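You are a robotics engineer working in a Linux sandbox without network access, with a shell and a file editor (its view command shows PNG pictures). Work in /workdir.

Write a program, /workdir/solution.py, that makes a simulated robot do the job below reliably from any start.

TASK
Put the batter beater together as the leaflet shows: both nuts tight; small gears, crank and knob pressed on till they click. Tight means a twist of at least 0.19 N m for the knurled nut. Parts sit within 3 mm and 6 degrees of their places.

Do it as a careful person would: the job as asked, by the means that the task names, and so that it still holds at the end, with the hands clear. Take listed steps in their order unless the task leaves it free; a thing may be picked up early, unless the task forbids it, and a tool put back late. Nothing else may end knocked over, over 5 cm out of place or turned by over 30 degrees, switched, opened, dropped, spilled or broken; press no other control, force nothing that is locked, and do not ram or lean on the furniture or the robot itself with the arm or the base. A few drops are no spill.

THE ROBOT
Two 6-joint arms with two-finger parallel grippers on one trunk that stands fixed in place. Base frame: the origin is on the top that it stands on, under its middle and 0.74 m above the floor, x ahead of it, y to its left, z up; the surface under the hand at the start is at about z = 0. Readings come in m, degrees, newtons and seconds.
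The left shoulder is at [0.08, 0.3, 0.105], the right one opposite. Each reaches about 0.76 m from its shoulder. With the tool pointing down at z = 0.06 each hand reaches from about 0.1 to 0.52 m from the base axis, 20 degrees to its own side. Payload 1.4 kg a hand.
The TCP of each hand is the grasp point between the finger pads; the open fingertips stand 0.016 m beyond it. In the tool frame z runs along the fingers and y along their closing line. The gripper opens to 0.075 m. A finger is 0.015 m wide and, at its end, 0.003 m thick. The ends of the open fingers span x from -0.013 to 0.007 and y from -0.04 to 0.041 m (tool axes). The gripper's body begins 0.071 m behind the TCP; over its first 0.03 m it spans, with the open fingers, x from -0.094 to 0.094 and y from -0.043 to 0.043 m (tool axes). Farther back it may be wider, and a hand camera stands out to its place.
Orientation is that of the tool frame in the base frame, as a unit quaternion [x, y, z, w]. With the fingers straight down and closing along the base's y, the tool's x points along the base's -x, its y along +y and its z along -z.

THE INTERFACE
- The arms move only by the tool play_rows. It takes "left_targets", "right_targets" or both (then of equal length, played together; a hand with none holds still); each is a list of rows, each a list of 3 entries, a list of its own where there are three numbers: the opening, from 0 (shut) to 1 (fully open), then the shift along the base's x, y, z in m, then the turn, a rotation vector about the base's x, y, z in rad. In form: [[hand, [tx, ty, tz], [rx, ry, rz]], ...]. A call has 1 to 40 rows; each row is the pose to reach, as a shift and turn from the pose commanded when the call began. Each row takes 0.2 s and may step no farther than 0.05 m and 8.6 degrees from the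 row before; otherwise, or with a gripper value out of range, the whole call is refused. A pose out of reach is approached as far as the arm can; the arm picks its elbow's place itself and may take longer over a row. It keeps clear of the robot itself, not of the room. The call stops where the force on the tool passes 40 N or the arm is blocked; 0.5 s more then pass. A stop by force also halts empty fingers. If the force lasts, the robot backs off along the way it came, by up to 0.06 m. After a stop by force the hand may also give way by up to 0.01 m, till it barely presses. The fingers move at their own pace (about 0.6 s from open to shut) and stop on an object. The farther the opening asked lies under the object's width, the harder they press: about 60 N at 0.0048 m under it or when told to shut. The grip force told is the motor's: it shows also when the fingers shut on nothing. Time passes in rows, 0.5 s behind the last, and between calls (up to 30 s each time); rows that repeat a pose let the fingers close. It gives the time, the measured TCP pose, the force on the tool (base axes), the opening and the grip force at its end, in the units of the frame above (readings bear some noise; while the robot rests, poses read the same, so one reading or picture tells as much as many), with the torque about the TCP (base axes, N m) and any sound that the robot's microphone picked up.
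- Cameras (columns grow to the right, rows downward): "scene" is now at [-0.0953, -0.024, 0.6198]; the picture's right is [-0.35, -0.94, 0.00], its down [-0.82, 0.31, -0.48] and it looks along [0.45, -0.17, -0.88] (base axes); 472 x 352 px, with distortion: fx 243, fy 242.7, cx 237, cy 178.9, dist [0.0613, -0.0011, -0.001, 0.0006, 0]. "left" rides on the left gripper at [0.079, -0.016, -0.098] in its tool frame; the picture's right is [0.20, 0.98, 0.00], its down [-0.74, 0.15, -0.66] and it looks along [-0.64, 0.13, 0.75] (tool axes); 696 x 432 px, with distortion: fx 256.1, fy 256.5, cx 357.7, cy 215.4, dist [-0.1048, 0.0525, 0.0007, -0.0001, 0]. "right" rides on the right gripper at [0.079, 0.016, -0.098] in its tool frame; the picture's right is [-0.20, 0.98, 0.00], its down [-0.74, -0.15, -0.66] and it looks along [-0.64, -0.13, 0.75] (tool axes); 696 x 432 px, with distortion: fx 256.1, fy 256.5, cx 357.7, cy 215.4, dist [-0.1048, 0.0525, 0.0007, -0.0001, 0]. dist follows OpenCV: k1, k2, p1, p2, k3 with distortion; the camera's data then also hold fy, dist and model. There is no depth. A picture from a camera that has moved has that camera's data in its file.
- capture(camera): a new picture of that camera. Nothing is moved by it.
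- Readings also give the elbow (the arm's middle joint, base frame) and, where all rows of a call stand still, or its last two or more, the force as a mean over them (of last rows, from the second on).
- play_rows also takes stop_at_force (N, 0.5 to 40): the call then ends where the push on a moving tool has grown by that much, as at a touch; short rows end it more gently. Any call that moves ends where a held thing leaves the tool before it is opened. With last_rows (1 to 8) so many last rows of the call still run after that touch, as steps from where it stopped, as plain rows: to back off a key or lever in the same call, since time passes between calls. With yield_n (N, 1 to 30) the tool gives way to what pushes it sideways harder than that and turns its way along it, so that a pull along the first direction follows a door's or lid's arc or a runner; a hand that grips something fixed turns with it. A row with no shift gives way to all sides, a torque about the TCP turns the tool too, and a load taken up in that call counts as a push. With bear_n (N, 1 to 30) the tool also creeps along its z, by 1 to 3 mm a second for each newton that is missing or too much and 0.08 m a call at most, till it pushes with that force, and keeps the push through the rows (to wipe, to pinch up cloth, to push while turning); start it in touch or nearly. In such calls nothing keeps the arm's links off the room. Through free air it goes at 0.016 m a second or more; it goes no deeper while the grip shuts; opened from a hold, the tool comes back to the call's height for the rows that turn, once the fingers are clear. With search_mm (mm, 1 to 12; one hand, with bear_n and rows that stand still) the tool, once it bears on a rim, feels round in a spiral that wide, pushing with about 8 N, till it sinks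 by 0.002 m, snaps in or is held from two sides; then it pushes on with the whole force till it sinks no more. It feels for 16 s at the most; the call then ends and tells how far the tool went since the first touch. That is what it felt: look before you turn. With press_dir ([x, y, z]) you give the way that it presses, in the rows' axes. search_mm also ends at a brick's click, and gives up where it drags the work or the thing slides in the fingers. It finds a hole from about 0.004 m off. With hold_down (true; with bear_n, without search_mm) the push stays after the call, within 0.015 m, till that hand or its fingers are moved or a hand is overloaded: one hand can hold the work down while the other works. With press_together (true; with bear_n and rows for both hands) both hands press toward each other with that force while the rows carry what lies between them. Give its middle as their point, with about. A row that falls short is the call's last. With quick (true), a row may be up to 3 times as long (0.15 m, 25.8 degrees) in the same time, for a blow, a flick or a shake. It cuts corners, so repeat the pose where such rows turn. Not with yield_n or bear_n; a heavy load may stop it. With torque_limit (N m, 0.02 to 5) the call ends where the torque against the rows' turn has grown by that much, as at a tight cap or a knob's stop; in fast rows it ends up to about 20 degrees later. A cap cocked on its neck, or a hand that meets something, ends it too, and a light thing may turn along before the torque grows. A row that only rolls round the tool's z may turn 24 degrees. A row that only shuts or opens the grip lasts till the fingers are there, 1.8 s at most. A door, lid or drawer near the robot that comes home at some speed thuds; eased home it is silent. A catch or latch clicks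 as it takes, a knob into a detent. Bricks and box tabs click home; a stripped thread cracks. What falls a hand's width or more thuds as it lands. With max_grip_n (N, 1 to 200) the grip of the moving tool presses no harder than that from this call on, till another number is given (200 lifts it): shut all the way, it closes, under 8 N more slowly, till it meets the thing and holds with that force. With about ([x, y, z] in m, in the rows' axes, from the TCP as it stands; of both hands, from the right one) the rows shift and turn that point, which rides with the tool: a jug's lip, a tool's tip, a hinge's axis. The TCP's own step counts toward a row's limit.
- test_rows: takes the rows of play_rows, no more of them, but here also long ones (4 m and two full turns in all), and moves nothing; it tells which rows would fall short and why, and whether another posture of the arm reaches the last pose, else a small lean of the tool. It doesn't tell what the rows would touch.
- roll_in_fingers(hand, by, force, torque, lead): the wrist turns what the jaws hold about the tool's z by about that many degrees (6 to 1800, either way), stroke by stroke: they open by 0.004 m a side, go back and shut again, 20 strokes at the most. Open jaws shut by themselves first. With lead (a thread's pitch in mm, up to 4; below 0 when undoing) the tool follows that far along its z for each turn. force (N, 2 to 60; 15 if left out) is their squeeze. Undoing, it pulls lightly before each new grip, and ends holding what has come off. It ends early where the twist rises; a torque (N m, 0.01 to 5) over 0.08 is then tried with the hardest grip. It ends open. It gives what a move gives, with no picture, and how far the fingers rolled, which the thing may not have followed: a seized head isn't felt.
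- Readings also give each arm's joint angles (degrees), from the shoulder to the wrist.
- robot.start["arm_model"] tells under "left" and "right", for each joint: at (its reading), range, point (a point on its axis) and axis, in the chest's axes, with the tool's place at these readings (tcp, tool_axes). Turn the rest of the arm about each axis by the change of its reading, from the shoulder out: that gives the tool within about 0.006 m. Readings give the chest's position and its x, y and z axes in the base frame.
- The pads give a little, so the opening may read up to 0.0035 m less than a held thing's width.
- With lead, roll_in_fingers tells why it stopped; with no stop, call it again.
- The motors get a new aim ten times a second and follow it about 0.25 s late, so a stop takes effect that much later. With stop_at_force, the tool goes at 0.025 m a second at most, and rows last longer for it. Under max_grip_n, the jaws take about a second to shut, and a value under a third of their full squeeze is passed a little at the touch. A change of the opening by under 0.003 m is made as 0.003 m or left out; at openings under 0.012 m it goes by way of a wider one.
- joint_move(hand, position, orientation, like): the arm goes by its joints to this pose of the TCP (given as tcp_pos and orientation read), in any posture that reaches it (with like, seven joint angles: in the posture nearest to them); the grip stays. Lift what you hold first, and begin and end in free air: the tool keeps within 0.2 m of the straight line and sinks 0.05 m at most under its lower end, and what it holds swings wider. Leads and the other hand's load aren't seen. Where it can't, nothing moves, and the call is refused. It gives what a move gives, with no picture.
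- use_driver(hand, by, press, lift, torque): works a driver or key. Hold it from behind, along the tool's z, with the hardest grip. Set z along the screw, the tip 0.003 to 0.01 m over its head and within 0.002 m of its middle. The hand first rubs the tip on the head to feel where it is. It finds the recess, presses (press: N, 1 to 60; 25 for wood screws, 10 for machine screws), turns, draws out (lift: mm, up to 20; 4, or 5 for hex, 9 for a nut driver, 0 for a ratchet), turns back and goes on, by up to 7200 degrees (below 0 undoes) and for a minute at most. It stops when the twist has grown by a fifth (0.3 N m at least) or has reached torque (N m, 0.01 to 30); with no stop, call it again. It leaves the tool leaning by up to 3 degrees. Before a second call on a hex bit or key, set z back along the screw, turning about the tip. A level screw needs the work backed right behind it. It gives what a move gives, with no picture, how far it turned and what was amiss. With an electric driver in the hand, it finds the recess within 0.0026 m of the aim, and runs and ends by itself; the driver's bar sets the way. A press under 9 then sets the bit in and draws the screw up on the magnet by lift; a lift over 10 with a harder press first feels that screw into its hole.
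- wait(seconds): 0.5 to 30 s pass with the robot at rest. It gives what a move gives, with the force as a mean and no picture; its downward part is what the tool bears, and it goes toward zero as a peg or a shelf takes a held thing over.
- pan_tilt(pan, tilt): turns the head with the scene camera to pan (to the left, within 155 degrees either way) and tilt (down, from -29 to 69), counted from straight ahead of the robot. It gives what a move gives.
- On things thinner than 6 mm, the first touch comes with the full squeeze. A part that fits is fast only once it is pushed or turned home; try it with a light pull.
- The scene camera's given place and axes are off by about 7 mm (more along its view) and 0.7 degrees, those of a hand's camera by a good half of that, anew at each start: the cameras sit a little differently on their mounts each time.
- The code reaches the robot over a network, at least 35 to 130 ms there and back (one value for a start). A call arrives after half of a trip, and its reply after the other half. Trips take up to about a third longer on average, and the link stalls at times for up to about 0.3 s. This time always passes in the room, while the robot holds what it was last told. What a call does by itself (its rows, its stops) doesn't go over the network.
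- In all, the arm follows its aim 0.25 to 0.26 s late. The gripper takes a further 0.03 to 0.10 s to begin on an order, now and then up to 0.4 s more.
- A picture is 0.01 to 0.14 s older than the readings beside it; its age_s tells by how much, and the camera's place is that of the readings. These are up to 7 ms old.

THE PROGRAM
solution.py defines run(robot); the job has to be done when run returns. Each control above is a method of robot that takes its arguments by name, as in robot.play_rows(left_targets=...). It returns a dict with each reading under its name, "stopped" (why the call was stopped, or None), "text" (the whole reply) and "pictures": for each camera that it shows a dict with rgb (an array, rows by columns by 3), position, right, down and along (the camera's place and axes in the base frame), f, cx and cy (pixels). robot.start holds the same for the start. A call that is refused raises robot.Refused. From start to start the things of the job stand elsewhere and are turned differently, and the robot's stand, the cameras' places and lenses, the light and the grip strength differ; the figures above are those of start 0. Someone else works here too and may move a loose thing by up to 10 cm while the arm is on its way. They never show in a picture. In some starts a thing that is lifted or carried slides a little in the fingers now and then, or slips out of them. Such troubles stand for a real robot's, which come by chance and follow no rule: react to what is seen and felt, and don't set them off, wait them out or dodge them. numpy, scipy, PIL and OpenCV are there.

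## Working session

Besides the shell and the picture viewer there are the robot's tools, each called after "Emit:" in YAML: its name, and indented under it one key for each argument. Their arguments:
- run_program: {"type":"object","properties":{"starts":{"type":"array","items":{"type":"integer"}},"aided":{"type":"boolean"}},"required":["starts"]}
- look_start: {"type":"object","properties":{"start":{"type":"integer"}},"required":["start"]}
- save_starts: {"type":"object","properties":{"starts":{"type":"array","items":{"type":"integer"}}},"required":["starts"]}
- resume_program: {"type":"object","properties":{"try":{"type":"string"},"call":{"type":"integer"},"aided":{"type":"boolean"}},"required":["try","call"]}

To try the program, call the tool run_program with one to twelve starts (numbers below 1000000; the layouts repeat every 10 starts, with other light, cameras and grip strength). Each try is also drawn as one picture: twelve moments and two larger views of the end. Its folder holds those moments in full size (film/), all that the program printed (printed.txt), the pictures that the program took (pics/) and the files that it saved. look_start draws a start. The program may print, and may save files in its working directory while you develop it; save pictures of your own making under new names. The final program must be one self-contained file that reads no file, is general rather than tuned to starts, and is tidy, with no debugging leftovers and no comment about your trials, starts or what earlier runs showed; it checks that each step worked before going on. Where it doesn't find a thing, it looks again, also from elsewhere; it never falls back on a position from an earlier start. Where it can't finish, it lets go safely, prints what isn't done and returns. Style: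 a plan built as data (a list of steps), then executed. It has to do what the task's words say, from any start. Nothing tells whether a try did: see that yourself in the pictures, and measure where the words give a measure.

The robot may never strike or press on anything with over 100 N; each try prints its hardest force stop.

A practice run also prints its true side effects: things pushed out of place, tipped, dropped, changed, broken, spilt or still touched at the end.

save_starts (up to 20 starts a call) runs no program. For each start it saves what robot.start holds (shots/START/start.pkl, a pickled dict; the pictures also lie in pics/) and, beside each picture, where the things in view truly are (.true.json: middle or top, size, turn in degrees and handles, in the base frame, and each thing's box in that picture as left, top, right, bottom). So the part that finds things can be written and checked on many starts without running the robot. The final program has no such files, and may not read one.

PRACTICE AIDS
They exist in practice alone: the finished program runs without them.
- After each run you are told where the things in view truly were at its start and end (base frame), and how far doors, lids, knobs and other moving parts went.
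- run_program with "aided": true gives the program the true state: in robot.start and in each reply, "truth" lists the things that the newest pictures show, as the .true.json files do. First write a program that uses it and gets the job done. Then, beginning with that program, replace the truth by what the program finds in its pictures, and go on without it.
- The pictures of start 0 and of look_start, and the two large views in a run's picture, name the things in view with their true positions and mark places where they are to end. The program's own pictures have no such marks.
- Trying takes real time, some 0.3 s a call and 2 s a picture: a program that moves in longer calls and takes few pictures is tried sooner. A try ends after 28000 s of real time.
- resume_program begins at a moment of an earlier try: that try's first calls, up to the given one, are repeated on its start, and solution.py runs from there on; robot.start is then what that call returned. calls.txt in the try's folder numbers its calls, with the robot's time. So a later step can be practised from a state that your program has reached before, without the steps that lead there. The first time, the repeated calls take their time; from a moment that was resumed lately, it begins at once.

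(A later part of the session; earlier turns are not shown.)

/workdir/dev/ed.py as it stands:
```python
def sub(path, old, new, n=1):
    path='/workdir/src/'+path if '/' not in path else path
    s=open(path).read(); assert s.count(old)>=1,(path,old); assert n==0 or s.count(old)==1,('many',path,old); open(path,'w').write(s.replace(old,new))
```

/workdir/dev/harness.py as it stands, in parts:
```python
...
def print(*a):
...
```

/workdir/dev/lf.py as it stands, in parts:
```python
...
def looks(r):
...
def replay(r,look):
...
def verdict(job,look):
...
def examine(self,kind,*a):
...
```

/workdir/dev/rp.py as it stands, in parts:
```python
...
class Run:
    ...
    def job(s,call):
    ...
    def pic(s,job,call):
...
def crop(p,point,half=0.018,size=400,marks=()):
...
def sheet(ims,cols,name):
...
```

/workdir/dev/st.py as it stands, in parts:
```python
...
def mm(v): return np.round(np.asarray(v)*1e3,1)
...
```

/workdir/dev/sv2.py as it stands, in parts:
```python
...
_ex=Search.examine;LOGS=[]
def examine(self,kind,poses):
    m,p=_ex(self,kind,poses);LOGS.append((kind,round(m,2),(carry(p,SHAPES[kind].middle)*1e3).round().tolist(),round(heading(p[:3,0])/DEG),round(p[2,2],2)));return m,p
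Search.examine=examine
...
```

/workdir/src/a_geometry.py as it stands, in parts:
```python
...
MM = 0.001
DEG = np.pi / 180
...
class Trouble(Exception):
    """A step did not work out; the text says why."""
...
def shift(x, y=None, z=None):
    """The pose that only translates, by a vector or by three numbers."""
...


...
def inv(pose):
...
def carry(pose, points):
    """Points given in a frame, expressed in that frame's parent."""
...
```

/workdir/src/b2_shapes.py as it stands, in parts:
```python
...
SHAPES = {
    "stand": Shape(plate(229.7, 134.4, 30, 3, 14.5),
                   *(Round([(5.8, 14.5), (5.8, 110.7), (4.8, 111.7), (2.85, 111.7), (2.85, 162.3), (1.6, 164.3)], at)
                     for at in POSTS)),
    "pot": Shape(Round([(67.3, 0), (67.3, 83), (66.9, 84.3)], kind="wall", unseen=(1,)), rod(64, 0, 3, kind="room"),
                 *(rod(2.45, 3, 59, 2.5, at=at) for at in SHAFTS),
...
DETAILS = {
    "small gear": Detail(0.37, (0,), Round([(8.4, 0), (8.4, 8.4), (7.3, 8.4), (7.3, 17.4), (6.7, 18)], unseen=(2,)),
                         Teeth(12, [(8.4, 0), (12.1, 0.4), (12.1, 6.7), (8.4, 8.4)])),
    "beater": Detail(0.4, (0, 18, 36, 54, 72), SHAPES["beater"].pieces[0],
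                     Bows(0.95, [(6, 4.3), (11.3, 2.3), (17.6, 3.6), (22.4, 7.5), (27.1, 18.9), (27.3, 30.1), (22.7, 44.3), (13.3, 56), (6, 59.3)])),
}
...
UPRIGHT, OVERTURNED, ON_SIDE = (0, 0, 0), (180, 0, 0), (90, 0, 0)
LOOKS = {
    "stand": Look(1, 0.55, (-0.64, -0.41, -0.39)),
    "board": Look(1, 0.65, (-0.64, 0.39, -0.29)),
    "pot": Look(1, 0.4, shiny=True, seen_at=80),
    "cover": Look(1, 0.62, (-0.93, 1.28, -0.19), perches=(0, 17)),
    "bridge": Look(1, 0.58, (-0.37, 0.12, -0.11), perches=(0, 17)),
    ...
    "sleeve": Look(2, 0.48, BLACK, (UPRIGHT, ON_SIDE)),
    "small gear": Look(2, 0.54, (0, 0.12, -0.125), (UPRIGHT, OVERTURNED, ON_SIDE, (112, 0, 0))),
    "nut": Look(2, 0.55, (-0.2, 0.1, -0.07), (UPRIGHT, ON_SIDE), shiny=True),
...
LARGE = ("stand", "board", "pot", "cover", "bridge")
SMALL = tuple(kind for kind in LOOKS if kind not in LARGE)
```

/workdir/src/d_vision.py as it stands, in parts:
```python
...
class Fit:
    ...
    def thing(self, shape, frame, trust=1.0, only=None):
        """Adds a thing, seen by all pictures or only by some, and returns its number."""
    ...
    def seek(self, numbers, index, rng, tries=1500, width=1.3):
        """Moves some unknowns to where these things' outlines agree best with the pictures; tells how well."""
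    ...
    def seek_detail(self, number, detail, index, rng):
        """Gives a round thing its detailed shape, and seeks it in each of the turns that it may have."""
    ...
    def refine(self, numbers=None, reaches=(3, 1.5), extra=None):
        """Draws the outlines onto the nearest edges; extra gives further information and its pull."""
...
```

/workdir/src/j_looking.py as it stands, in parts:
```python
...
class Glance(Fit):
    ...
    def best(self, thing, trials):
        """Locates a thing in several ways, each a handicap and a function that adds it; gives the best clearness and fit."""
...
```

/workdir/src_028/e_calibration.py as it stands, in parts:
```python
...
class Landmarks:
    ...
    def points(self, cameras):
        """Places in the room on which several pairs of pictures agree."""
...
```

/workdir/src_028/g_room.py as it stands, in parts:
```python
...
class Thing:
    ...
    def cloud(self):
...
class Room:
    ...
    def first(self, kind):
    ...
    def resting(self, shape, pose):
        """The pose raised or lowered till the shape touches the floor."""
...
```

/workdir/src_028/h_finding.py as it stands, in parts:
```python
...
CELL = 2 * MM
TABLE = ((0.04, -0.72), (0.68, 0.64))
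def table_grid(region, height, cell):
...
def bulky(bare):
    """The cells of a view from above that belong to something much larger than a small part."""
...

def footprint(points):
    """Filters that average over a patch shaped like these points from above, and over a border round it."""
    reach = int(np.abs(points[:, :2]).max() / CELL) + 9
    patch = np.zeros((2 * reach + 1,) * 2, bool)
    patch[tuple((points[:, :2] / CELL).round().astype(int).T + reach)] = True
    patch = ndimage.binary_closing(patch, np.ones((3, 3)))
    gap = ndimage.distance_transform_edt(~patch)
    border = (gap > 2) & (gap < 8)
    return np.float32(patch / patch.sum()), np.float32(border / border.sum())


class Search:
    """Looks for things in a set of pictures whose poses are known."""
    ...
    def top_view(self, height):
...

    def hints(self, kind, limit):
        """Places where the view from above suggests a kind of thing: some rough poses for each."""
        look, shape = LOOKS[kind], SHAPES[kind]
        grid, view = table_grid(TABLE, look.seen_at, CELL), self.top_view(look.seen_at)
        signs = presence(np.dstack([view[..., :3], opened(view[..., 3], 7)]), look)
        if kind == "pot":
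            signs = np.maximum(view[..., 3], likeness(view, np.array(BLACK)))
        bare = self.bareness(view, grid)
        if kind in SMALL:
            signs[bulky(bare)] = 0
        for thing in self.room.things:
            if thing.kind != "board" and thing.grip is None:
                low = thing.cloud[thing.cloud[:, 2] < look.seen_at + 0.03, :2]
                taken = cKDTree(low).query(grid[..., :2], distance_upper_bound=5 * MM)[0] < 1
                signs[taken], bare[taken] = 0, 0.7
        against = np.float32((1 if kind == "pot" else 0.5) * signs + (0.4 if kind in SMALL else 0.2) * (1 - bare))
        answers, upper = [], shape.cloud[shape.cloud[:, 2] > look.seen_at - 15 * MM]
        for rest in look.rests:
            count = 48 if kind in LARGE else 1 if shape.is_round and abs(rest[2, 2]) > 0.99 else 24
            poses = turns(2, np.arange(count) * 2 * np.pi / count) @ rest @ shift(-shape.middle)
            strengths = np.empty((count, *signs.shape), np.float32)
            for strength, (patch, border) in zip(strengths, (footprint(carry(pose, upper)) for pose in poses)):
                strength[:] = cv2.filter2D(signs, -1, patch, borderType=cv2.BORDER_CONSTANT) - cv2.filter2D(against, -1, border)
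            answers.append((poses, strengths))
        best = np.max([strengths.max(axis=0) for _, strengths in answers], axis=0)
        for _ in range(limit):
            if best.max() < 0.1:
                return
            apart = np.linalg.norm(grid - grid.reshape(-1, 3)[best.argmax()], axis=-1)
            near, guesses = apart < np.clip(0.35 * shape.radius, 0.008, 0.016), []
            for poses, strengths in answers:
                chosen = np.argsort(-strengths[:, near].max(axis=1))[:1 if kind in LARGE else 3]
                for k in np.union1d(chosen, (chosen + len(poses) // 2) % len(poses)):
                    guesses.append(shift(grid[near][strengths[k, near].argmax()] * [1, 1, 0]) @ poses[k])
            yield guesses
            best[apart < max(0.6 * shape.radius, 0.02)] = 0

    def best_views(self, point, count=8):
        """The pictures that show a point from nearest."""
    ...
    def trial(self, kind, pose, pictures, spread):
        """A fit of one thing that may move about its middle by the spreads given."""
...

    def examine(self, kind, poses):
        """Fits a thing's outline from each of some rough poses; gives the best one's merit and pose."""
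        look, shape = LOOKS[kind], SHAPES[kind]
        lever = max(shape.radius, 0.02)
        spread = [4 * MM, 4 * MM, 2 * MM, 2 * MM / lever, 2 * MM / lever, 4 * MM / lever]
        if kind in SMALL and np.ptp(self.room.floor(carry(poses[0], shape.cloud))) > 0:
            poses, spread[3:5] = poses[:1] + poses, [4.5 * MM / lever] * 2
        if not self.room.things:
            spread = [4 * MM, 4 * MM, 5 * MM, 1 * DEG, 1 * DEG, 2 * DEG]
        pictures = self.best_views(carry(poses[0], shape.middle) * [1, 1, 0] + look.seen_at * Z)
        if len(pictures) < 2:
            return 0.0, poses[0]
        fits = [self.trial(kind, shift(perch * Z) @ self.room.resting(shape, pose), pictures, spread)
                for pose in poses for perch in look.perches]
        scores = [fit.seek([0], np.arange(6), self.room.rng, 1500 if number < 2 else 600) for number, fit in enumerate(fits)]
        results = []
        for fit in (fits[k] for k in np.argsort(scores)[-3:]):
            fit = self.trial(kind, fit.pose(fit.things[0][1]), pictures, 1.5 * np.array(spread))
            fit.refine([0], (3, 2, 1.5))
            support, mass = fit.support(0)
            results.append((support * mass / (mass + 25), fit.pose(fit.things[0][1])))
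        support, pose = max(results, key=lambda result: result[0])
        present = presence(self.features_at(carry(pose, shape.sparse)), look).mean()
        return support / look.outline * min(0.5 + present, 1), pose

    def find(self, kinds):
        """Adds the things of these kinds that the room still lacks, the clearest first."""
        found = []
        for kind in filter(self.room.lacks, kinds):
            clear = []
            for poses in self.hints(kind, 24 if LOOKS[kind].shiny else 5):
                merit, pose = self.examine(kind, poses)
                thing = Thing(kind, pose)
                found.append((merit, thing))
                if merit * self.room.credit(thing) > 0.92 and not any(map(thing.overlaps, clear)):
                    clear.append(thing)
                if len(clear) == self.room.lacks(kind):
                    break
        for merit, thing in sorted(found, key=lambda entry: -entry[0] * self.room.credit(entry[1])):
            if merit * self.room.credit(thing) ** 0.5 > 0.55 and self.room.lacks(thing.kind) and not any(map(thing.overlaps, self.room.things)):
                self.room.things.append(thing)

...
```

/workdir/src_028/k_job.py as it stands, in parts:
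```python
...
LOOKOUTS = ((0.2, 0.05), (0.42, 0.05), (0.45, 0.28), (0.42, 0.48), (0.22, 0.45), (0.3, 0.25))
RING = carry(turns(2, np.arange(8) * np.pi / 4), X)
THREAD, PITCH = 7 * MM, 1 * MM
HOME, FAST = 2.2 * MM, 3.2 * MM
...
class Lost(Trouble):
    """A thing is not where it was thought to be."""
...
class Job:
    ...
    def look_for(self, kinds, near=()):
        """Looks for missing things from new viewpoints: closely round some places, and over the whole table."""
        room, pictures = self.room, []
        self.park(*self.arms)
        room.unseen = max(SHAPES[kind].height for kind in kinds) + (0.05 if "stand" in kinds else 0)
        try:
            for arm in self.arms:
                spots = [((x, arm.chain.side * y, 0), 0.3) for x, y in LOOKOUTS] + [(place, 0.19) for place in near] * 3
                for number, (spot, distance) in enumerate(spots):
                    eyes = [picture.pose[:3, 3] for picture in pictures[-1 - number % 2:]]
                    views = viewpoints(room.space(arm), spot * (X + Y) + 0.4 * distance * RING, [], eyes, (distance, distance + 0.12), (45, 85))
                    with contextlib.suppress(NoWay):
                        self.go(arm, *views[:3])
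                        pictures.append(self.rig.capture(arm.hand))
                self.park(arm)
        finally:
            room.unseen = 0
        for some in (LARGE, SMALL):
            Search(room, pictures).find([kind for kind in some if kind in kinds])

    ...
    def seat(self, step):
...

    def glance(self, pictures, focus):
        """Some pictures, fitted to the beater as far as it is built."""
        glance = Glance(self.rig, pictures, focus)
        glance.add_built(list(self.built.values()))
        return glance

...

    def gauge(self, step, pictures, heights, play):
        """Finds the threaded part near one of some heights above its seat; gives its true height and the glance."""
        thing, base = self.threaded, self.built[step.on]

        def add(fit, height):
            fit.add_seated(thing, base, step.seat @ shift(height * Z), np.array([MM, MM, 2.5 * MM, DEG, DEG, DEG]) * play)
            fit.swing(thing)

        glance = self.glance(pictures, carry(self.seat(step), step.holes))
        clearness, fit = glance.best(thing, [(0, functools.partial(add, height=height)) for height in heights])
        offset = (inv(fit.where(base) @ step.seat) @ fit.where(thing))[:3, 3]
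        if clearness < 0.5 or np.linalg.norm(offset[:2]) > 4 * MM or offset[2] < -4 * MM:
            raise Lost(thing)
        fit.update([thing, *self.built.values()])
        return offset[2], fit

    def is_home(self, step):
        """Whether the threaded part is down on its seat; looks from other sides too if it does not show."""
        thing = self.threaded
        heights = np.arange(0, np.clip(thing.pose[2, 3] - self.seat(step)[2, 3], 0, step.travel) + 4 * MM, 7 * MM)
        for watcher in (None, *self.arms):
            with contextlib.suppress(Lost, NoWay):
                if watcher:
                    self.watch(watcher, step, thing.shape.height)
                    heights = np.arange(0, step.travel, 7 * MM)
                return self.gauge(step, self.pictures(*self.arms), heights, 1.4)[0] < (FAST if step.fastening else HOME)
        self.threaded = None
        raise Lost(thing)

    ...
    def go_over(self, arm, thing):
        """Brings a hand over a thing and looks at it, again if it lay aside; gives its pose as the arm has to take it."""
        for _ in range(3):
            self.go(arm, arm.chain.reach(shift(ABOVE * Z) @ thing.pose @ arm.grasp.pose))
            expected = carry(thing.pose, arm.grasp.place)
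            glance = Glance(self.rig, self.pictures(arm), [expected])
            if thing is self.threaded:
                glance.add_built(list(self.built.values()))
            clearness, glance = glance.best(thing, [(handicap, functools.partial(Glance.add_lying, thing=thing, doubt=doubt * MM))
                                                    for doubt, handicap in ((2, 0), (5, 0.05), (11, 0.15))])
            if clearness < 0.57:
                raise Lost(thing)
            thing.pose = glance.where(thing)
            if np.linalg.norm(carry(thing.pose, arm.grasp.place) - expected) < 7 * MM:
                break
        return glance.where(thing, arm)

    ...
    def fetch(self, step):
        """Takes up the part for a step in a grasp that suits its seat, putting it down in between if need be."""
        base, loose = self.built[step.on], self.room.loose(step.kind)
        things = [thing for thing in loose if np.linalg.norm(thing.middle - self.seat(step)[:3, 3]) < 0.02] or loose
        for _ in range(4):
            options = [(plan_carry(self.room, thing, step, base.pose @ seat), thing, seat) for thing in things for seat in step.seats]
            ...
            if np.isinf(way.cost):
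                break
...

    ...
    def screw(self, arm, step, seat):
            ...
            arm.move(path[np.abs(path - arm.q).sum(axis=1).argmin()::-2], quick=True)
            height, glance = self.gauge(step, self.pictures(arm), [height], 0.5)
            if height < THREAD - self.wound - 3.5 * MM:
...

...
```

```bash
cd /workdir && dev/py - <<'EOF'
from ed import sub
sub('h_finding.py','''    def hints(self, kind, limit):
        """Places where the view from above suggests a kind of thing: some rough poses for each."""
        look, shape = LOOKS[kind], SHAPES[kind]
        grid, view = table_grid(TABLE, look.seen_at, CELL), self.top_view(look.seen_at)''','''    def hints(self, kind, perch):
        """Places where the view from above suggests a kind of thing, so high above the floor: some rough poses for each."""
        look, shape = LOOKS[kind], SHAPES[kind]
        grid, view = table_grid(TABLE, look.seen_at + perch, CELL), self.top_view(look.seen_at + perch)''')
sub('h_finding.py','''                low = thing.cloud[thing.cloud[:, 2] < look.seen_at + 0.03, :2]
''','''                heights = thing.cloud[:, 2] - perch
                low = thing.cloud[(heights < look.seen_at + 0.03) & (heights > 0.5 * perch - 0.01), :2]
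''')
sub('h_finding.py','''        for _ in range(limit):
            if best.max()''','''        for _ in range(24 if look.shiny and not perch else 8 if look.shiny else 5):
            if best.max()''')
sub('h_finding.py','''    def examine(self, kind, poses):
        """Fits a thing's outline from each of some rough poses; gives the best one's merit and pose."""''','''    def examine(self, kind, poses, perch):
        """Fits a thing's outline from each of some rough poses, about so high above the floor; gives the best one's merit and pose."""''')
sub('h_finding.py','''        if not self.room.things:
            spread''','''        if perch:
            spread[2:5] = [5 * MM] + [min(9 * MM / lever, 12 * DEG)] * 2
        if not self.room.things:
            spread''')
sub('h_finding.py','''* [1, 1, 0] + look.seen_at * Z)''','''* [1, 1, 0] + (look.seen_at + perch) * Z)''')
sub('h_finding.py','''        fits = [self.trial(kind, shift(perch * Z) @ self.room.resting(shape, pose), pictures, spread)
                for pose in poses for perch in look.perches]
        scores = [fit.seek([0], np.arange(6), self.room.rng, 1500 if number < 2 else 600) for number, fit in enumerate(fits)]
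''','''        fits = [self.trial(kind, shift((perch + rest) * Z) @ self.room.resting(shape, pose), pictures, spread)
                for pose in poses for rest in look.perches]
        scores = [fit.seek([0], np.arange(6), self.room.rng, 3000 if perch else 1500 if number < 2 else 600) for number, fit in enumerate(fits)]
''')
sub('h_finding.py','''            fit.refine([0], (3, 2, 1.5))
            support, mass''','''            if kind == "beater":
                fit.seek_detail(0, DETAILS[kind], np.arange(6), self.room.rng)
            fit.refine([0], (3, 2, 1.5))
            support, mass''')
sub('h_finding.py','''    def find(self, kinds):
        """Adds the things of these kinds that the room still lacks, the clearest first."""''','''    def find(self, kinds, perches=(0,)):
        """Adds the things of these kinds that the room still lacks, the clearest first; they may lie at some heights."""''')
sub('h_finding.py','''            for poses in self.hints(kind, 24 if LOOKS[kind].shiny else 5):
                merit, pose = self.examine(kind, poses)
''','''            for poses, perch in ((poses, perch) for perch in perches for poses in self.hints(kind, perch)):
                merit, pose = self.examine(kind, poses, perch)
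''')
sub('b2_shapes.py','(UPRIGHT, OVERTURNED, ON_SIDE, (112, 0, 0))','(UPRIGHT, OVERTURNED, (117, 0, 0))')
EOF
cat > /tmp/t.py <<'EOF'
from lf import *
cases=[c.split(':') for c in sys.argv[1:]]
for s,k in cases:
    r=Run('028_start'+s);look=looks(r)[int(k)];job,pics=replay(r,look);t0=time.time();LOGS.clear()
    for some in (LARGE,SMALL): Search(job.room,pics).find([x for x in some if x in look[2]],(0,.012,.024))
    print(s,k,len(pics),'pics',round(time.time()-t0),'s',verdict(job,look));print('    ',len(LOGS),[l[1:] for l in sorted(LOGS,key=lambda l:-l[1])[:5]],flush=True)
EOF
(dev/py /tmp/t.py 30:0 32:1 34:0 36:4 > /tmp/o1.txt 2>&1 & dev/py /tmp/t.py 34:1 35:0 35:1 31:3 37:0 > /tmp/o2.txt 2>&1; wait); cat /tmp/o1.txt /tmp/o2.txt
```

```text
30 0 18 pics 64 s []
     40 [(0.5, [329, -254, 18], 103), (0.44, [477, -425, 23], 73), (0.43, [477, -311, 33], 99), (0.42, [482, -313, 28], 108), (0.42, [507, -392, 16], 87)]
32 1 12 pics 39 s ['beater [386, -151, 26] tilt 84 off 7 true tilt 88']
     24 [(0.86, [386, -151, 26], 84), (0.62, [591, -358, 80], 28), (0.54, [233, -52, 17], 100), (0.5, [399, -161, 38], 121), (0.49, [594, -361, 55], 8)]
34 0 18 pics 83 s ['beater [336, 77, 21] tilt 91 off 13 true tilt 91', 'beater [600, -174, 55] tilt 1 off 21 true tilt 0']
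     40 [(0.99, [336, 77, 21], 91), (0.88, [600, -174, 55], 1), (0.87, [600, -174, 55], 1), (0.87, [600, -174, 55], 1), (0.86, [600, -174, 55], 1)]
36 4 18 pics 15 s []
     15 [(0.44, [130, -6, 18], 164), (0.43, [652, -364, 5], 10), (0.41, [595, -419, 4], 164), (0.41, [452, -135, 34], 120), (0.38, [542, -352, 13], 15)]
34 1 18 pics 74 s ['beater [335, 67, 16] tilt 103 off 13 true tilt 103']
     40 [(0.87, [335, 67, 16], 103), (0.87, [334, 67, 16], 103), (0.87, [334, 67, 16], 103), (0.86, [334, 66, 16], 102), (0.48, [507, -43, 17], 100)]
35 0 18 pics 10 s ['beater [625, -360, 15] tilt 103 off 7 true tilt 103']
     3 [(1.26, [254, -352, 24], 103), (0.94, [625, -360, 15], 103), (0.94, [625, -360, 15], 103)]
35 1 18 pics 6 s ['beater [301, 111, 16] tilt 102 off 6 true tilt 103']
     1 [(1.07, [301, 111, 16], 102)]
31 3 18 pics 25 s ['nut [496, -248, 9] tilt 32 off 356 true tilt 0']
     40 [(0.69, [655, -530, 33], 25), (0.59, [496, -248, 9], 32), (0.58, [494, -308, 9], 32), (0.57, [503, -386, 2], 43), (0.57, [494, -277, 9], 33)]
37 0 18 pics 20 s ['beater [459, -50, 66] tilt 1 off 20 true tilt 0', 'beater [299, -158, 65] tilt 1 off 13 true tilt 0']
     8 [(1.1, [459, -50, 66], 1), (1.07, [459, -50, 66], 1), (1.05, [459, -50, 65], 1), (1.05, [459, -50, 65], 1), (0.95, [299, -158, 65], 1)]
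```

```bash
cd /workdir && cat > /tmp/t.py <<'EOF'
from lf import *
ims=[]
for s,k,at,half in (('30',0,(490,70,36),.08),('36',4,(134,-6,10),.04),('31',3,(108,-291,12),.04)):
    r=Run('028_start'+s);look=looks(r)[k];job,pics=replay(r,look);at=np.array(at)*MM
    S=Search(job.room,pics);v=S.best_views(at,20);print(s,len(v),[(p.camera[0],int(np.linalg.norm(p.pose[:3,3]-at)/MM)) for p in v])
    row=[crop(p,at,half,260) for p in v[:5]];row+=[np.zeros((260,260,3),np.uint8)]*(5-len(row))
    tv=S.top_view(.036 if s=='30' else .012);i,j=((at[:2]-TABLE[0])/CELL).astype(int);tv=np.pad(tv,((50,50),(50,50),(0,0)))[i:i+100,j:j+100]
    row.append(cv2.resize(np.uint8(np.clip(np.dstack([tv[...,0]*100+128,tv[...,0]*100+128,tv[...,3]*255]),0,255)),(260,260)))
    ims+=row
sheet(ims,6,'a')
EOF
dev/py /tmp/t.py
```

```text
30 9 [('l', 244), ('r', 294), ('r', 324), ('r', 364), ('l', 417), ('l', 508), ('r', 510), ('r', 518), ('r', 690)]
36 10 [('r', 188), ('l', 193), ('r', 193), ('l', 193), ('r', 198), ('l', 201), ('r', 329), ('l', 362), ('r', 480), ('r', 670)]
31 2 [('l', 207), ('l', 684)]
```

View /workdir/v/a.jpg

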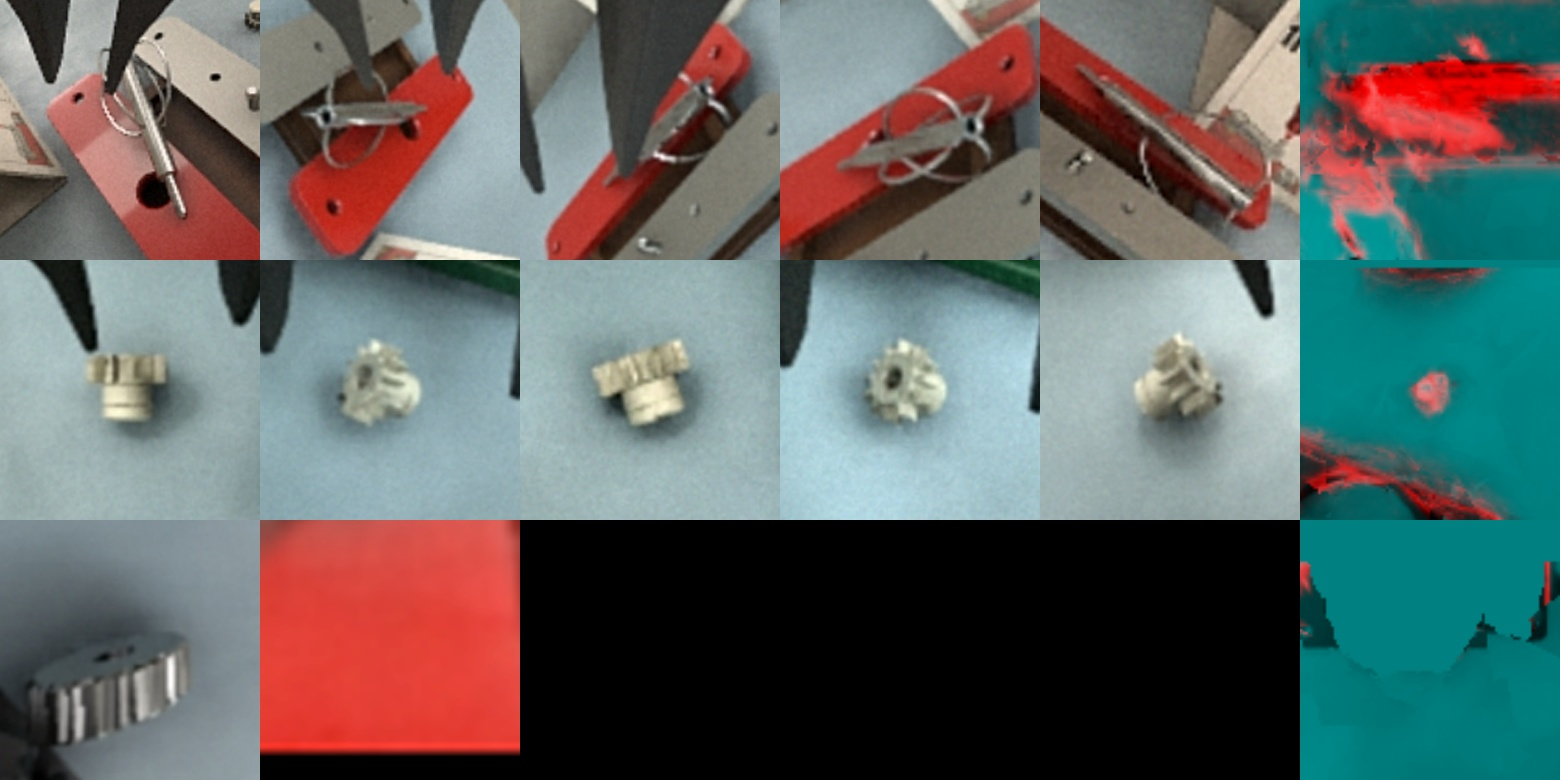

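```bash
cd /workdir && dev/py - <<'EOF'
from ed import sub
sub('h_finding.py','''        if kind in SMALL:
            signs[bulky(bare)] = 0
        for thing in self.room.things:
            if thing.kind != "board" and thing.grip is None:
                heights = thing.cloud[:, 2] - perch
                low = thing.cloud[(heights < look.seen_at + 0.03) & (heights > 0.5 * perch - 0.01), :2]
                taken = cKDTree(low).query(grid[..., :2], distance_upper_bound=5 * MM)[0] < 1
                signs[taken], bare[taken] = 0, 0.7
''','''        known = np.vstack([thing.cloud for thing in self.room.things if thing.kind != "board" and thing.grip is None] + [(9, 9, 0)])
        under, level = known[:, 2] < perch + 5 * MM * (perch > 0), known[:, 2] < look.seen_at + perch + 0.03
        if kind in SMALL:
            signs[bulky(bare) & ~within(grid, known[under], 0.04)] = 0
        taken = within(grid, known[level & ~under], 5 * MM)
        signs[taken], bare[taken] = 0, 0.7
''')
sub('h_finding.py','''def footprint(points):''','''def within(grid, points, distance):
    """The cells of a view from above that are no farther than a distance from one of some points."""
    return cKDTree(points[:, :2]).query(grid[..., :2], distance_upper_bound=distance)[0] < 1


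def footprint(points):''')
sub('h_finding.py','''under, level = known[:, 2] < perch + 5 * MM * (perch > 0), ''','''under, level = (known[:, 2] < perch + 5 * MM) & (perch > 0), ''')
sub('h_finding.py','range(24 if look.shiny and not perch else 8 if look.shiny else 5)','range(24 if look.shiny else 5)')
sub('h_finding.py','''                chosen = np.argsort(-strengths[:, near].max(axis=1))[:1 if kind in LARGE else 3]
                for k in np.union1d(chosen, (chosen + len(poses) // 2) % len(poses)):
''','''                chosen = np.argsort(-strengths[:, near].max(axis=1))[:1 if kind in LARGE else 3]
                if kind == "small gear":
                    chosen = np.arange(0, len(poses), 2)
                for k in np.union1d(chosen, (chosen + len(poses) // 2) % len(poses)):
''')
sub('h_finding.py','''            if kind == "beater":
                fit.seek_detail''','''            if kind in DETAILS:
                fit.seek_detail''')
sub('h_finding.py','''        return support / look.outline * min(0.5 + present, 1), pose''','''        return support / DETAILS.get(kind, look).outline * min(0.5 + present, 1) * (0.8 if perch else 1), pose''')
EOF
cat > /tmp/t.py <<'EOF'
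from lf import *
cases=[c.split(':') for c in sys.argv[1:]]
for s,k in cases:
    r=Run('028_start'+s);look=looks(r)[int(k)];job,pics=replay(r,look);t0=time.time();LOGS.clear()
    for some in (LARGE,SMALL): Search(job.room,pics).find([x for x in some if x in look[2]],(0,.012,.024))
    print(s,k,len(pics),'pics',round(time.time()-t0),'s',verdict(job,look));print('    ',len(LOGS),[l[1:] for l in sorted(LOGS,key=lambda l:-l[1])[:5]],flush=True)
EOF
cp /tmp/t.py dev/lft.py
(dev/py dev/lft.py 30:0 36:4 36:3 31:0 > /tmp/o1.txt 2>&1 & dev/py dev/lft.py 32:1 36:1 37:4 37:5 > /tmp/o2.txt 2>&1; wait); cat /tmp/o1.txt /tmp/o2.txt
```

```text
30 0 18 pics 105 s ['beater [480, 76, 36] tilt 98 off 7 true tilt 98']
     62 [(0.87, [480, 76, 36], 98), (0.5, [329, -254, 18], 103), (0.5, [544, -6, 8], 89), (0.44, [453, 149, 27], 91), (0.42, [482, -313, 28], 108)]
36 4 18 pics 20 s ['small gear [134, -5, 11] tilt 120 off 4 true tilt 117']
     15 [(0.88, [134, -5, 11], 120), (0.7, [134, -5, 11], 120), (0.55, [652, -365, 5], 8), (0.48, [542, -346, 13], 13), (0.43, [516, -160, 12], 3)]
36 3 18 pics 5 s ['small gear [338, -267, 20] tilt 117 off 8 true tilt 117']
     1 [(1.01, [338, -267, 20], 117)]
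31 0 18 pics 20 s ['small gear [211, -202, 11] tilt 2 off 7 true tilt 0']
     15 [(0.92, [211, -202, 11], 2), (0.44, [672, 526, 13], 103), (0.4, [579, -304, 3], 167), (0.38, [507, -296, 8], 162), (0.34, [671, 525, 13], 100)]
32 1 12 pics 76 s ['beater [385, -149, 24] tilt 88 off 4 true tilt 88']
     46 [(0.72, [385, -149, 24], 88), (0.69, [385, -149, 24], 87), (0.67, [385, -149, 25], 90), (0.54, [233, -52, 17], 100), (0.51, [593, -358, 81], 29)]
36 1 18 pics 18 s ['small gear [373, -279, 18] tilt 2 off 8 true tilt 0', 'small gear [195, -398, 9] tilt 0 off 9 true tilt 0']
     15 [(0.98, [373, -279, 18], 2), (0.89, [195, -398, 9], 0), (0.79, [373, -279, 18], 3), (0.53, [638, -127, 9], 108), (0.51, [639, -131, 6], 112)]
37 4 18 pics 5 s ['small gear [242, -8, 9] tilt 2 off 11 true tilt 0', 'small gear [405, -291, 8] tilt 0 off 20 true tilt 0']
     2 [(1.05, [242, -8, 9], 2), (0.94, [405, -291, 8], 0)]
37 5 18 pics 6 s ['small gear [439, -191, 19] tilt 1 off 21 true tilt 0']
     3 [(0.95, [439, -191, 19], 1), (0.32, [522, -691, 12], 114), (0.29, [622, 284, 2], 117)]
```

```bash
cd /workdir && sed -i 's/def examine(self,kind,poses):/def examine(self,kind,*a):/; s/m,p=_ex(self,kind,poses)/m,p=_ex(self,kind,*a)/' dev/sv2.py && cat > /tmp/s.sh <<'EOF'
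for r in "$@"; do s=$(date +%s); dev/py dev/sv2.py $r beater "small gear" > /tmp/sv_$r.txt 2>&1; echo "$r $(( $(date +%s)-s ))s $(head -1 /tmp/sv_$r.txt) n=$(wc -l < /tmp/sv_$r.txt)"; tail -n +2 /tmp/sv_$r.txt | sed 's/np.float64//g' | python3 -c "
import sys
L=[eval(l) for l in sys.stdin]
for k in ('beater','small gear'):
    seen=[]
    for l in sorted((l for l in L if l[0]==k),key=lambda l:-l[1]):
        if all(max(abs(a-b) for a,b in zip(l[2],s[2]))>10 for s in seen): seen.append(l)
    print('   ',k,[(l[1],l[4]) for l in seen[:4]])
"; done
EOF
(bash /tmp/s.sh 027_start20 027_start22 027_start23 027_start24 027_start25 > /tmp/o1.txt 2>&1 & bash /tmp/s.sh 027_start26 027_start28 027_start29 028_start31 028_start37 > /tmp/o2.txt 2>&1; wait); cat /tmp/o1.txt /tmp/o2.txt
```

```text
027_start20 86s lacks [] n=16
    beater [(1.0, 1.0), (1.0, 1.0), (0.56, -0.17), (0.54, -0.09)]
    small gear [(1.28, 1.0), (1.27, 1.0)]
027_start22 111s lacks [] n=12
    beater [(1.01, 1.0), (1.0, 1.0), (0.6, -0.13), (0.23, -0.38)]
    small gear [(1.38, 1.0), (1.17, 1.0), (0.63, -0.35), (0.58, -0.63)]
027_start23 124s lacks [] n=19
    beater [(1.12, 1.0), (1.02, 1.0), (0.53, 0.05), (0.34, -0.16)]
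    small gear [(1.36, 1.0), (1.27, 1.0), (0.7, -0.19)]
027_start24 109s lacks [] n=14
    beater [(1.05, 1.0), (0.96, 1.0), (0.63, -0.14), (0.61, -0.16)]
    small gear [(1.19, 1.0), (0.77, -0.55), (0.67, -0.59), (0.6, -0.45)]
027_start25 131s lacks [] n=27
    beater [(1.01, 1.0), (0.88, -0.23), (0.58, -0.15), (0.51, -0.1)]
    small gear [(1.33, 0.99), (1.28, 1.0)]
027_start26 75s lacks [] n=7
    beater [(1.09, 1.0), (0.92, -0.22), (0.47, -0.16), (0.26, 0.99)]
    small gear [(1.37, 1.0), (1.25, 1.0)]
027_start28 115s lacks [] n=7
    beater [(0.99, 1.0), (0.97, 1.0), (0.17, -0.3), (0.15, -0.19)]
    small gear [(1.35, 1.0), (0.96, 1.0)]
027_start29 106s lacks [] n=17
    beater [(1.13, 1.0), (1.07, 1.0), (0.41, -0.1), (0.37, -0.24)]
    small gear [(1.52, 1.0), (1.29, 0.99)]
028_start31 93s lacks [] n=5
    beater [(1.2, 1.0), (1.11, 1.0)]
    small gear [(1.3, 1.0), (1.18, 1.0)]
028_start37 123s lacks [] n=19
    beater [(1.08, 1.0), (0.93, 1.0), (0.35, -0.14), (0.33, -0.3)]
    small gear [(1.34, 1.0), (1.24, 1.0)]
```

```bash
cd /workdir && grep small /tmp/sv_027_start24.txt | sed 's/np.float64//g'; echo; grep small /tmp/sv_027_start23.txt| sed 's/np.float64//g'; grep -E "TAKE small" runs/027_start24/log.txt runs/024_start14/log.txt; grep -A12 "TAKE small gear right p50" runs/024_start14/log.txt | cut -c1-170 | head -40
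```

```text
('small gear', (1.19), [504.0, -100.0, 17.0], 0, (1.0))
('small gear', (0.67), [485.0, 43.0, 13.0], 155, (-0.59))
('small gear', (0.77), [77.0, -36.0, 13.0], -55, (-0.55))
('small gear', (0.6), [179.0, -317.0, 5.0], -50, (-0.45))
('small gear', (0.52), [312.0, -174.0, 20.0], 10, (-0.6))

('small gear', (0.7), [479.0, -61.0, 7.0], -172, (-0.19))
('small gear', (1.36), [409.0, -384.0, 18.0], 0, (1.0))
('small gear', (1.27), [348.0, -370.0, 18.0], -2, (1.0))
runs/027_start24/log.txt:[287 t516 r829] TAKE small gear right p20 w14.8 c2.0 at [ 503.9 -100.6   16.9] up 1.00
runs/027_start24/log.txt:[324 t577 r903] TAKE small gear right p-20 w14.8 c2.5 at [ 181.4 -318.8    9.8] up 1.00
runs/024_start14/log.txt:[203 t454 r1314] TAKE small gear right p30 w14.8 c1.9 at [504.4 -99.8  16.9] up 1.00
runs/024_start14/log.txt:[270 t666 r1722] TAKE small gear right p20 w14.8 c2.4 at [506.2 -99.2  16.9] up 1.00
runs/024_start14/log.txt:[339 t828 r1995] TAKE small gear right p50 w14.8 c3.0 at [536.9 -88.   12.8] up 0.90
runs/024_start14/log.txt:[452 t1112 r2478] TAKE small gear right p-20 w14.8 c2.1 at [ 181.  -314.9    6.3] up 0.99
runs/024_start14/log.txt:[527 t1293 r2733] TAKE small gear right p-40 w14.8 c2.5 at [ 187.2 -318.1    8.4] up 1.00
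[339 t828 r1995] TAKE small gear right p50 w14.8 c3.0 at [536.9 -88.   12.8] up 0.90
[343 t855 r2025]   glance small gear 0.64 moved [ 2.7  1.2 -0.1] [-0.3 -0.   4.5] cams r[-0.4 -0.2  0.5] | 
[346 t865 r2036]   poise 2x miss 3.7 -> 0.5 h [6.8] bias [-0.05 -0.39 -0.   -0.2   0.04 -0.02]
[349 t870 r2043]   dip 3x left 0.0 dq [-0.13  0.4   0.66 -0.4   0.1  -0.12]
[350 t872 r2045]   took gap 12.9 N 57.8 off [-0.9 -0.  -0.1] [-0.1  0.1 -0.4]
[352 t874 r2050]   glance small gear 0.69 moved [5.  0.2 3.2] [-0.5  6.4  0.6] cams r[0. 0. 0.] | 
[352 t874 r2050]   glance small gear 0.42 moved [4.5 0.1 3. ] [-1.6  1.2  2.4] cams r[0. 0. 0.] | 
[352 t874 r2051]   glance small gear 0.65 moved [5.3 0.  2.7] [-3.5  7.8  4.6] cams r[0. 0. 0.] | 
[358 t886 r2080]   glance small gear 0.47 moved [ 1.  -0.   0.5] [-0.1 -0.3  0.1] cams l[-0.7 -0.1 -0.2] r[-0.4 -0.8 -0.3] | sta0.85 pot1.15 bea0.85 bea0.91 bri1.00
[358 t886 r2081]   glance small gear 0.72 moved [-6.8 -0.1  2.6] [ 1.5  6.7 -2.6] cams l[-0.6 -0.1 -0.2] r[-0.4 -0.8 -0.3] | sta0.83 pot1.15 bea0.85 bea0.91 bri1.00
[358 t886 r2081]   glance small gear 0.66 moved [-4.9 -0.   0.6] [  2.8 -10.8  -2.9] cams l[-0.6 -0.1 -0.2] r[-0.4 -0.8 -0.2] | sta0.84 pot1.15 bea0.85 bea0.91 bri1.00
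[360 t898 r2102]   poise 2x miss 3.4 -> 0.6 h [8.2] bias [ 0.02  0.09 -0.21  0.05 -0.02  0.01]
[362 t898 r2110]   glance small gear 0.63 moved [-1.5 -0.1  1.7] [ 0.2 -0.7 -0.1] cams l[-0.5  0.  -0.5] r[-0.1 -1.   0.1] | sta0.96 pot1.22 bea0.77 bea0.76 bri0.97
```

```bash
cd /workdir && cat > /tmp/t.py <<'EOF'
from rp import *
r=Run('027_start24');job=r.job(70);room=job.room
print([(t.kind,mm(t.middle),round(t.pose[2,2],2)) for t in room.things if t.kind=='small gear'])
pics=[r.pic(job,c) for c in sorted(r.files) if c<60 and 'scene' not in r.files[c]]
room.things=[t for t in room.things if t.kind!='small gear'];S=Search(room,pics);ims=[]
for at in ((181,-318,9),(77,-36,13),(485,43,13)):
    at=np.array(at)*MM;v=S.best_views(at,6);print([int(np.linalg.norm(p.pose[:3,3]-at)/MM) for p in v])
    ims+=[crop(p,at,.03,250) for p in v]+[np.zeros((250,250,3),np.uint8)]*(6-len(v))
sheet(ims,6,'a')
EOF
dev/py /tmp/t.py
```

```text
[('small gear', array([ 503.9, -100.6,   16.9]), np.float64(1.0))]
[381, 549, 628, 635, 814]
[386, 400, 577, 583, 631, 636]
[353, 363, 387, 450, 481, 486]
```

View /workdir/v/a.jpg

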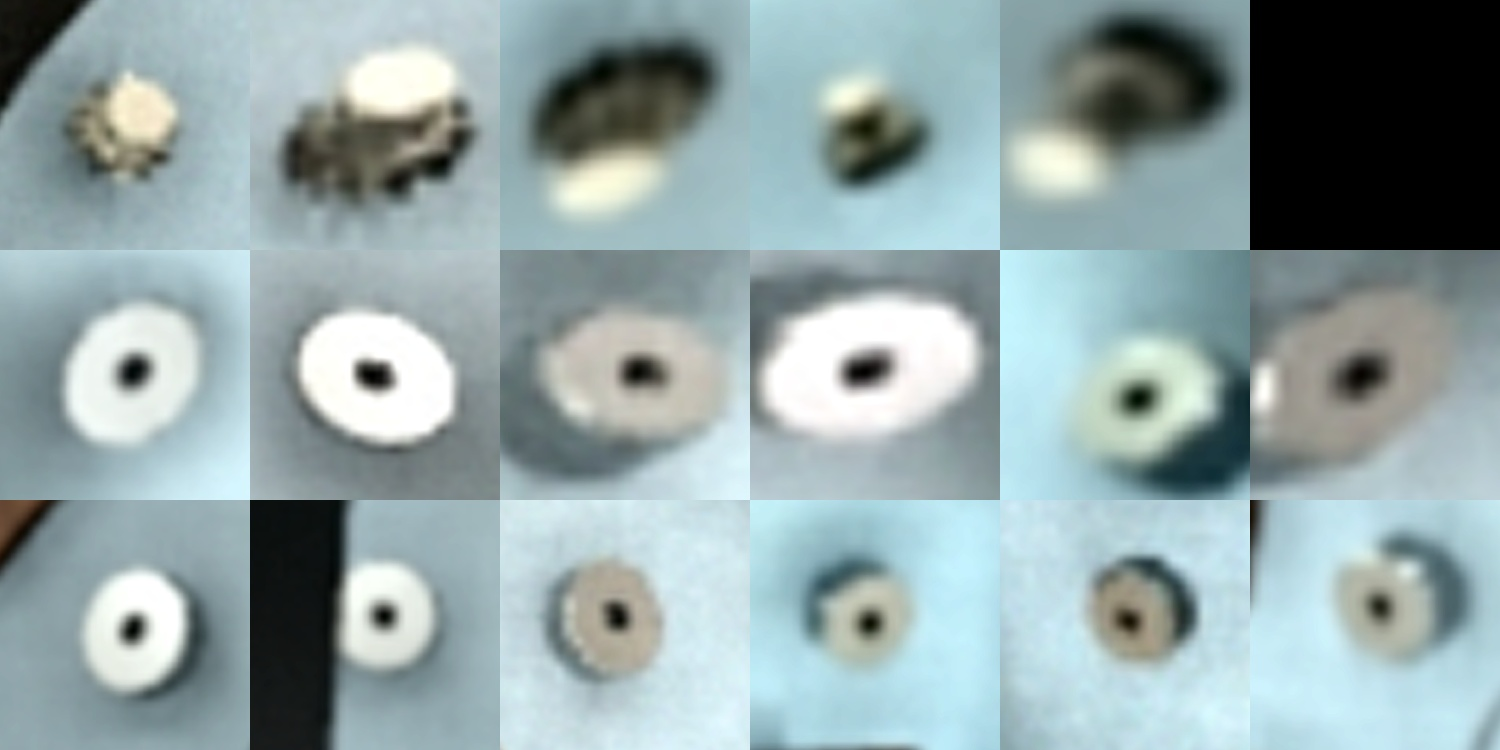

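```bash
cd /workdir && dev/py - <<'EOF'
from ed import sub
sub('h_finding.py','''for k in np.argsort(scores)[-3:]):''','''for k in np.union1d(np.argsort(scores)[-3:], 0)):''')
EOF
(bash /tmp/s.sh 027_start24 > /tmp/o1.txt 2>&1 & bash /tmp/s.sh 028_start34 > /tmp/o2.txt 2>&1; wait); cat /tmp/o1.txt /tmp/o2.txt;  grep small /tmp/sv_027_start24.txt /tmp/sv_028_start34.txt| sed 's/np.float64//g'; grep -h "lacks" runs/02[478]*/log.txt | grep -v LOOKED | cut -d']' -f2- | sort | uniq -c
```

```text
027_start24 115s lacks [] n=14
    beater [(1.05, 1.0), (0.96, 1.0), (0.62, -0.12), (0.42, -0.28)]
    small gear [(1.19, 1.0), (0.78, 1.0), (0.77, 0.95), (0.75, -0.52)]
028_start34 153s lacks [] n=29
    beater [(0.98, 1.0), (0.86, 1.0), (0.64, -0.15), (0.59, 0.05)]
    small gear [(1.25, 1.0), (0.94, 1.0), (0.74, 1.0), (0.67, -0.6)]
/tmp/sv_027_start24.txt:('small gear', (1.19), [504.0, -100.0, 17.0], 0, (1.0))
/tmp/sv_027_start24.txt:('small gear', (0.77), [481.0, 44.0, 10.0], 21, (0.95))
/tmp/sv_027_start24.txt:('small gear', (0.75), [77.0, -36.0, 12.0], -56, (-0.52))
/tmp/sv_027_start24.txt:('small gear', (0.78), [180.0, -319.0, 9.0], 2, (1.0))
/tmp/sv_027_start24.txt:('small gear', (0.44), [312.0, -178.0, 12.0], -7, (0.99))
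/tmp/sv_028_start34.txt:('small gear', (1.25), [505.0, -101.0, 18.0], 1, (1.0))
/tmp/sv_028_start34.txt:('small gear', (0.67), [76.0, -35.0, 13.0], -49, (-0.6))
/tmp/sv_028_start34.txt:('small gear', (0.74), [479.0, 44.0, 10.0], -8, (1.0))
/tmp/sv_028_start34.txt:('small gear', (0.94), [181.0, -318.0, 10.0], 16, (1.0))
      1  lacks ['small gear']
     25  lacks []
```

```bash
cd /workdir && dev/py - <<'EOF'
from ed import sub
sub('k_job.py','''find([kind for kind in some if kind in kinds])''','''find([kind for kind in some if kind in kinds], PERCHES)''')
sub('k_job.py','''RING = carry(''','''PERCHES = np.array([0, 12, 24]) * MM
RING = carry(''')
sub('k_job.py','''    def gauge(self, step, pictures, heights, play):
        """Finds the threaded part near one of some heights above its seat; gives its true height and the glance."""''','''    def gauge(self, step, pictures, heights, play, least):
        """Finds the threaded part, at least so clearly, near one of some heights above its seat; gives its true height and the glance."""''')
sub('k_job.py','if clearness < 0.5 or np.linalg.norm(offset[:2])','if clearness < least or np.linalg.norm(offset[:2])')
sub('k_job.py','''heights, 1.4)[0] < (FAST if step.fastening else HOME)
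        self.threaded = None
        raise Lost(thing)''','''heights, 1.4, 0.75)[0] < (FAST if step.fastening else HOME)
        self.threaded = None
        raise Trouble(f"the {step.name} does not show on its pins")''')
sub('k_job.py','[height], 0.5)','[height], 0.5, 0.5)')
sub('k_job.py','''            if thing is self.threaded:
                glance.add_built''','''            if self.on_stand(thing):
                glance.add_built''')
sub('k_job.py','''        things = [thing for thing in loose if np.linalg.norm(thing.middle - self.seat(step)[:3, 3]) < 0.02] or loose
''','''        things = list(filter(self.on_stand, loose)) or loose
''')
sub('k_job.py','''    def glance(self, pictures, focus):''','''    def on_stand(self, thing):
        stand = self.built["stand"]
        return (np.abs(carry(inv(stand.pose), thing.middle)) < stand.shape.cloud.max(axis=0))[:2].all()

    def glance(self, pictures, focus):''')
EOF
grep -n "on_stand" -B2 -A3 src/k_job.py | head -60
```

```text
148-        return self.built[step.on].pose @ step.seat
149-
150:    def on_stand(self, thing):
151-        stand = self.built["stand"]
152-        return (np.abs(carry(inv(stand.pose), thing.middle)) < stand.shape.cloud.max(axis=0))[:2].all()
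153-
--
221-            expected = carry(thing.pose, arm.grasp.place)
222-            glance = Glance(self.rig, self.pictures(arm), [expected])
223:            if self.on_stand(thing):
224-                glance.add_built(list(self.built.values()))
225-            clearness, glance = glance.best(thing, [(handicap, functools.partial(Glance.add_lying, thing=thing, doubt=doubt * MM))
226-                                                    for doubt, handicap in ((2, 0), (5, 0.05), (11, 0.15))])
--
297-        """Takes up the part for a step in a grasp that suits its seat, putting it down in between if need be."""
298-        base, loose = self.built[step.on], self.room.loose(step.kind)
299:        things = list(filter(self.on_stand, loose)) or loose
300-        for _ in range(4):
301-            options = [(plan_carry(self.room, thing, step, base.pose @ seat), thing, seat) for thing in things for seat in step.seats]
302-            way, thing, step.seat = min(options, key=lambda option: option[0].cost)
```

```bash
cd /workdir && for d in runs/027_start* runs/028_start3[1467]; do echo "== $d $(grep -c . $d/calls.txt) calls, last $(grep SAVED $d/log.txt | tail -1 | cut -d']' -f2)"; grep -E "PRINT" $d/log.txt | grep -v "staged drop" | sed 's/  */ /g; s/ t[0-9]* r[0-9]*\] PRINT/]/' | cut -c1-150 | head -9; done
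```

```text
== runs/027_start20 808 calls, last  SAVED knob
== runs/027_start22 902 calls, last  SAVED knob
[583] second nut: the nut is not where it was <put_on>fetch>take>go_over
== runs/027_start23 987 calls, last  SAVED knob
[288] drive gear: the right arm was stopped: stopped in row 4 (right hand): the held thing left the tool; the commanded pose is now the measured one <
[950] knob: the right arm was stopped: stopped in row 4 (right hand): the arm was blocked; the commanded pose is now the measured one <put_on>fasten>p
== runs/027_start24 1290 calls, last  SAVED 
[191] second beater: the left arm finds no way <put_on>thread>watch>go
[212] second beater: the left arm finds no way <put_on>thread>watch>go
[934] knob: the stand is not where it was <put_on>thread>sight
[1080] knob: the stand was not found <find_things
[1207] knob: the stand was not found <find_things
[1290] knob: the stand was not found <find_things
[1290] knob: the stand was not found <find_things
[1290] knob: the stand was not found <find_things
[1290] knob: the stand was not found <find_things
== runs/027_start25 3628 calls, last  SAVED 
[164] second beater: the fingers met something on their way to the beater <put_on>fetch>take
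[176] second beater: the right arm finds no way <put_on>thread>watch>go
[476] first nut: the right arm was stopped: stopped in row 5 (right hand): the held thing left the tool; the commanded pose is now the measured one <p
[1319] first nut: the first nut does not get tight <put_on>fasten>screw
[1983] first nut: the first nut does not get tight <fasten>screw
[2247] first nut: the left arm was stopped: stopped in row 1 (left hand): the held thing left the tool; the commanded pose is now the measured one <fa
[2974] first nut: the first nut does not get tight <fasten>screw
[3623] first nut: the first nut does not get tight <fasten>screw
[3626] first nut: the right arm fell short <free_hands>let_go>line>move>play>play
== runs/027_start26 978 calls, last  SAVED knob
[164] second beater: the fingers met something on their way to the beater <put_on>fetch>take
[174] second beater: the fingers met something on their way to the beater <put_on>fetch>take
[223] bridge: the left arm was stopped: stopped in row 3 (left hand): the held thing left the tool; the commanded pose is now the measured one <put_on
== runs/027_start28 998 calls, last  SAVED knob
[297] second small gear: the right arm was stopped: stopped in row 4 (right hand): the arm was blocked; the commanded pose is now the measured one <pu
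== runs/027_start29 840 calls, last  SAVED knob
== runs/028_start31 1071 calls, last  SAVED 
[76] pot: the right arm fell short <put_on>thread>thread>watch>go>move>play>play
[973] second nut: the nut is not where it was <put_on>fetch>take>go_over
== runs/028_start34 380 calls, last  SAVED 
[228] second beater: the fingers met something on their way to the beater <put_on>fetch>take
[236] second beater: the right arm finds no way <put_on>fetch>take>go_over>go
[249] second beater: the fingers met something on their way to the beater <put_on>fetch>take
[264] second beater: the fingers met something on their way to the beater <put_on>fetch>take
[282] second beater: the fingers met something on their way to the beater <put_on>fetch>take
[302] second beater: the beater is not where it was <put_on>fetch>take
== runs/028_start36 1279 calls, last  SAVED 
[394] first small gear: the small gear is not where it was <put_on>fetch>take>go_over
[606] second small gear: the small gear is not where it was <put_on>fetch>take
[791] second small gear: no small gear was found <find_things
[913] second small gear: no small gear was found <find_things
[1033] second small gear: no small gear was found <find_things
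[1157] second small gear: no small gear was found <find_things
[1279] second small gear: no small gear was found <find_things
== runs/028_start37 1181 calls, last  SAVED 
[291] second beater: the beater is not where it was <put_on>fetch>lift>held
```

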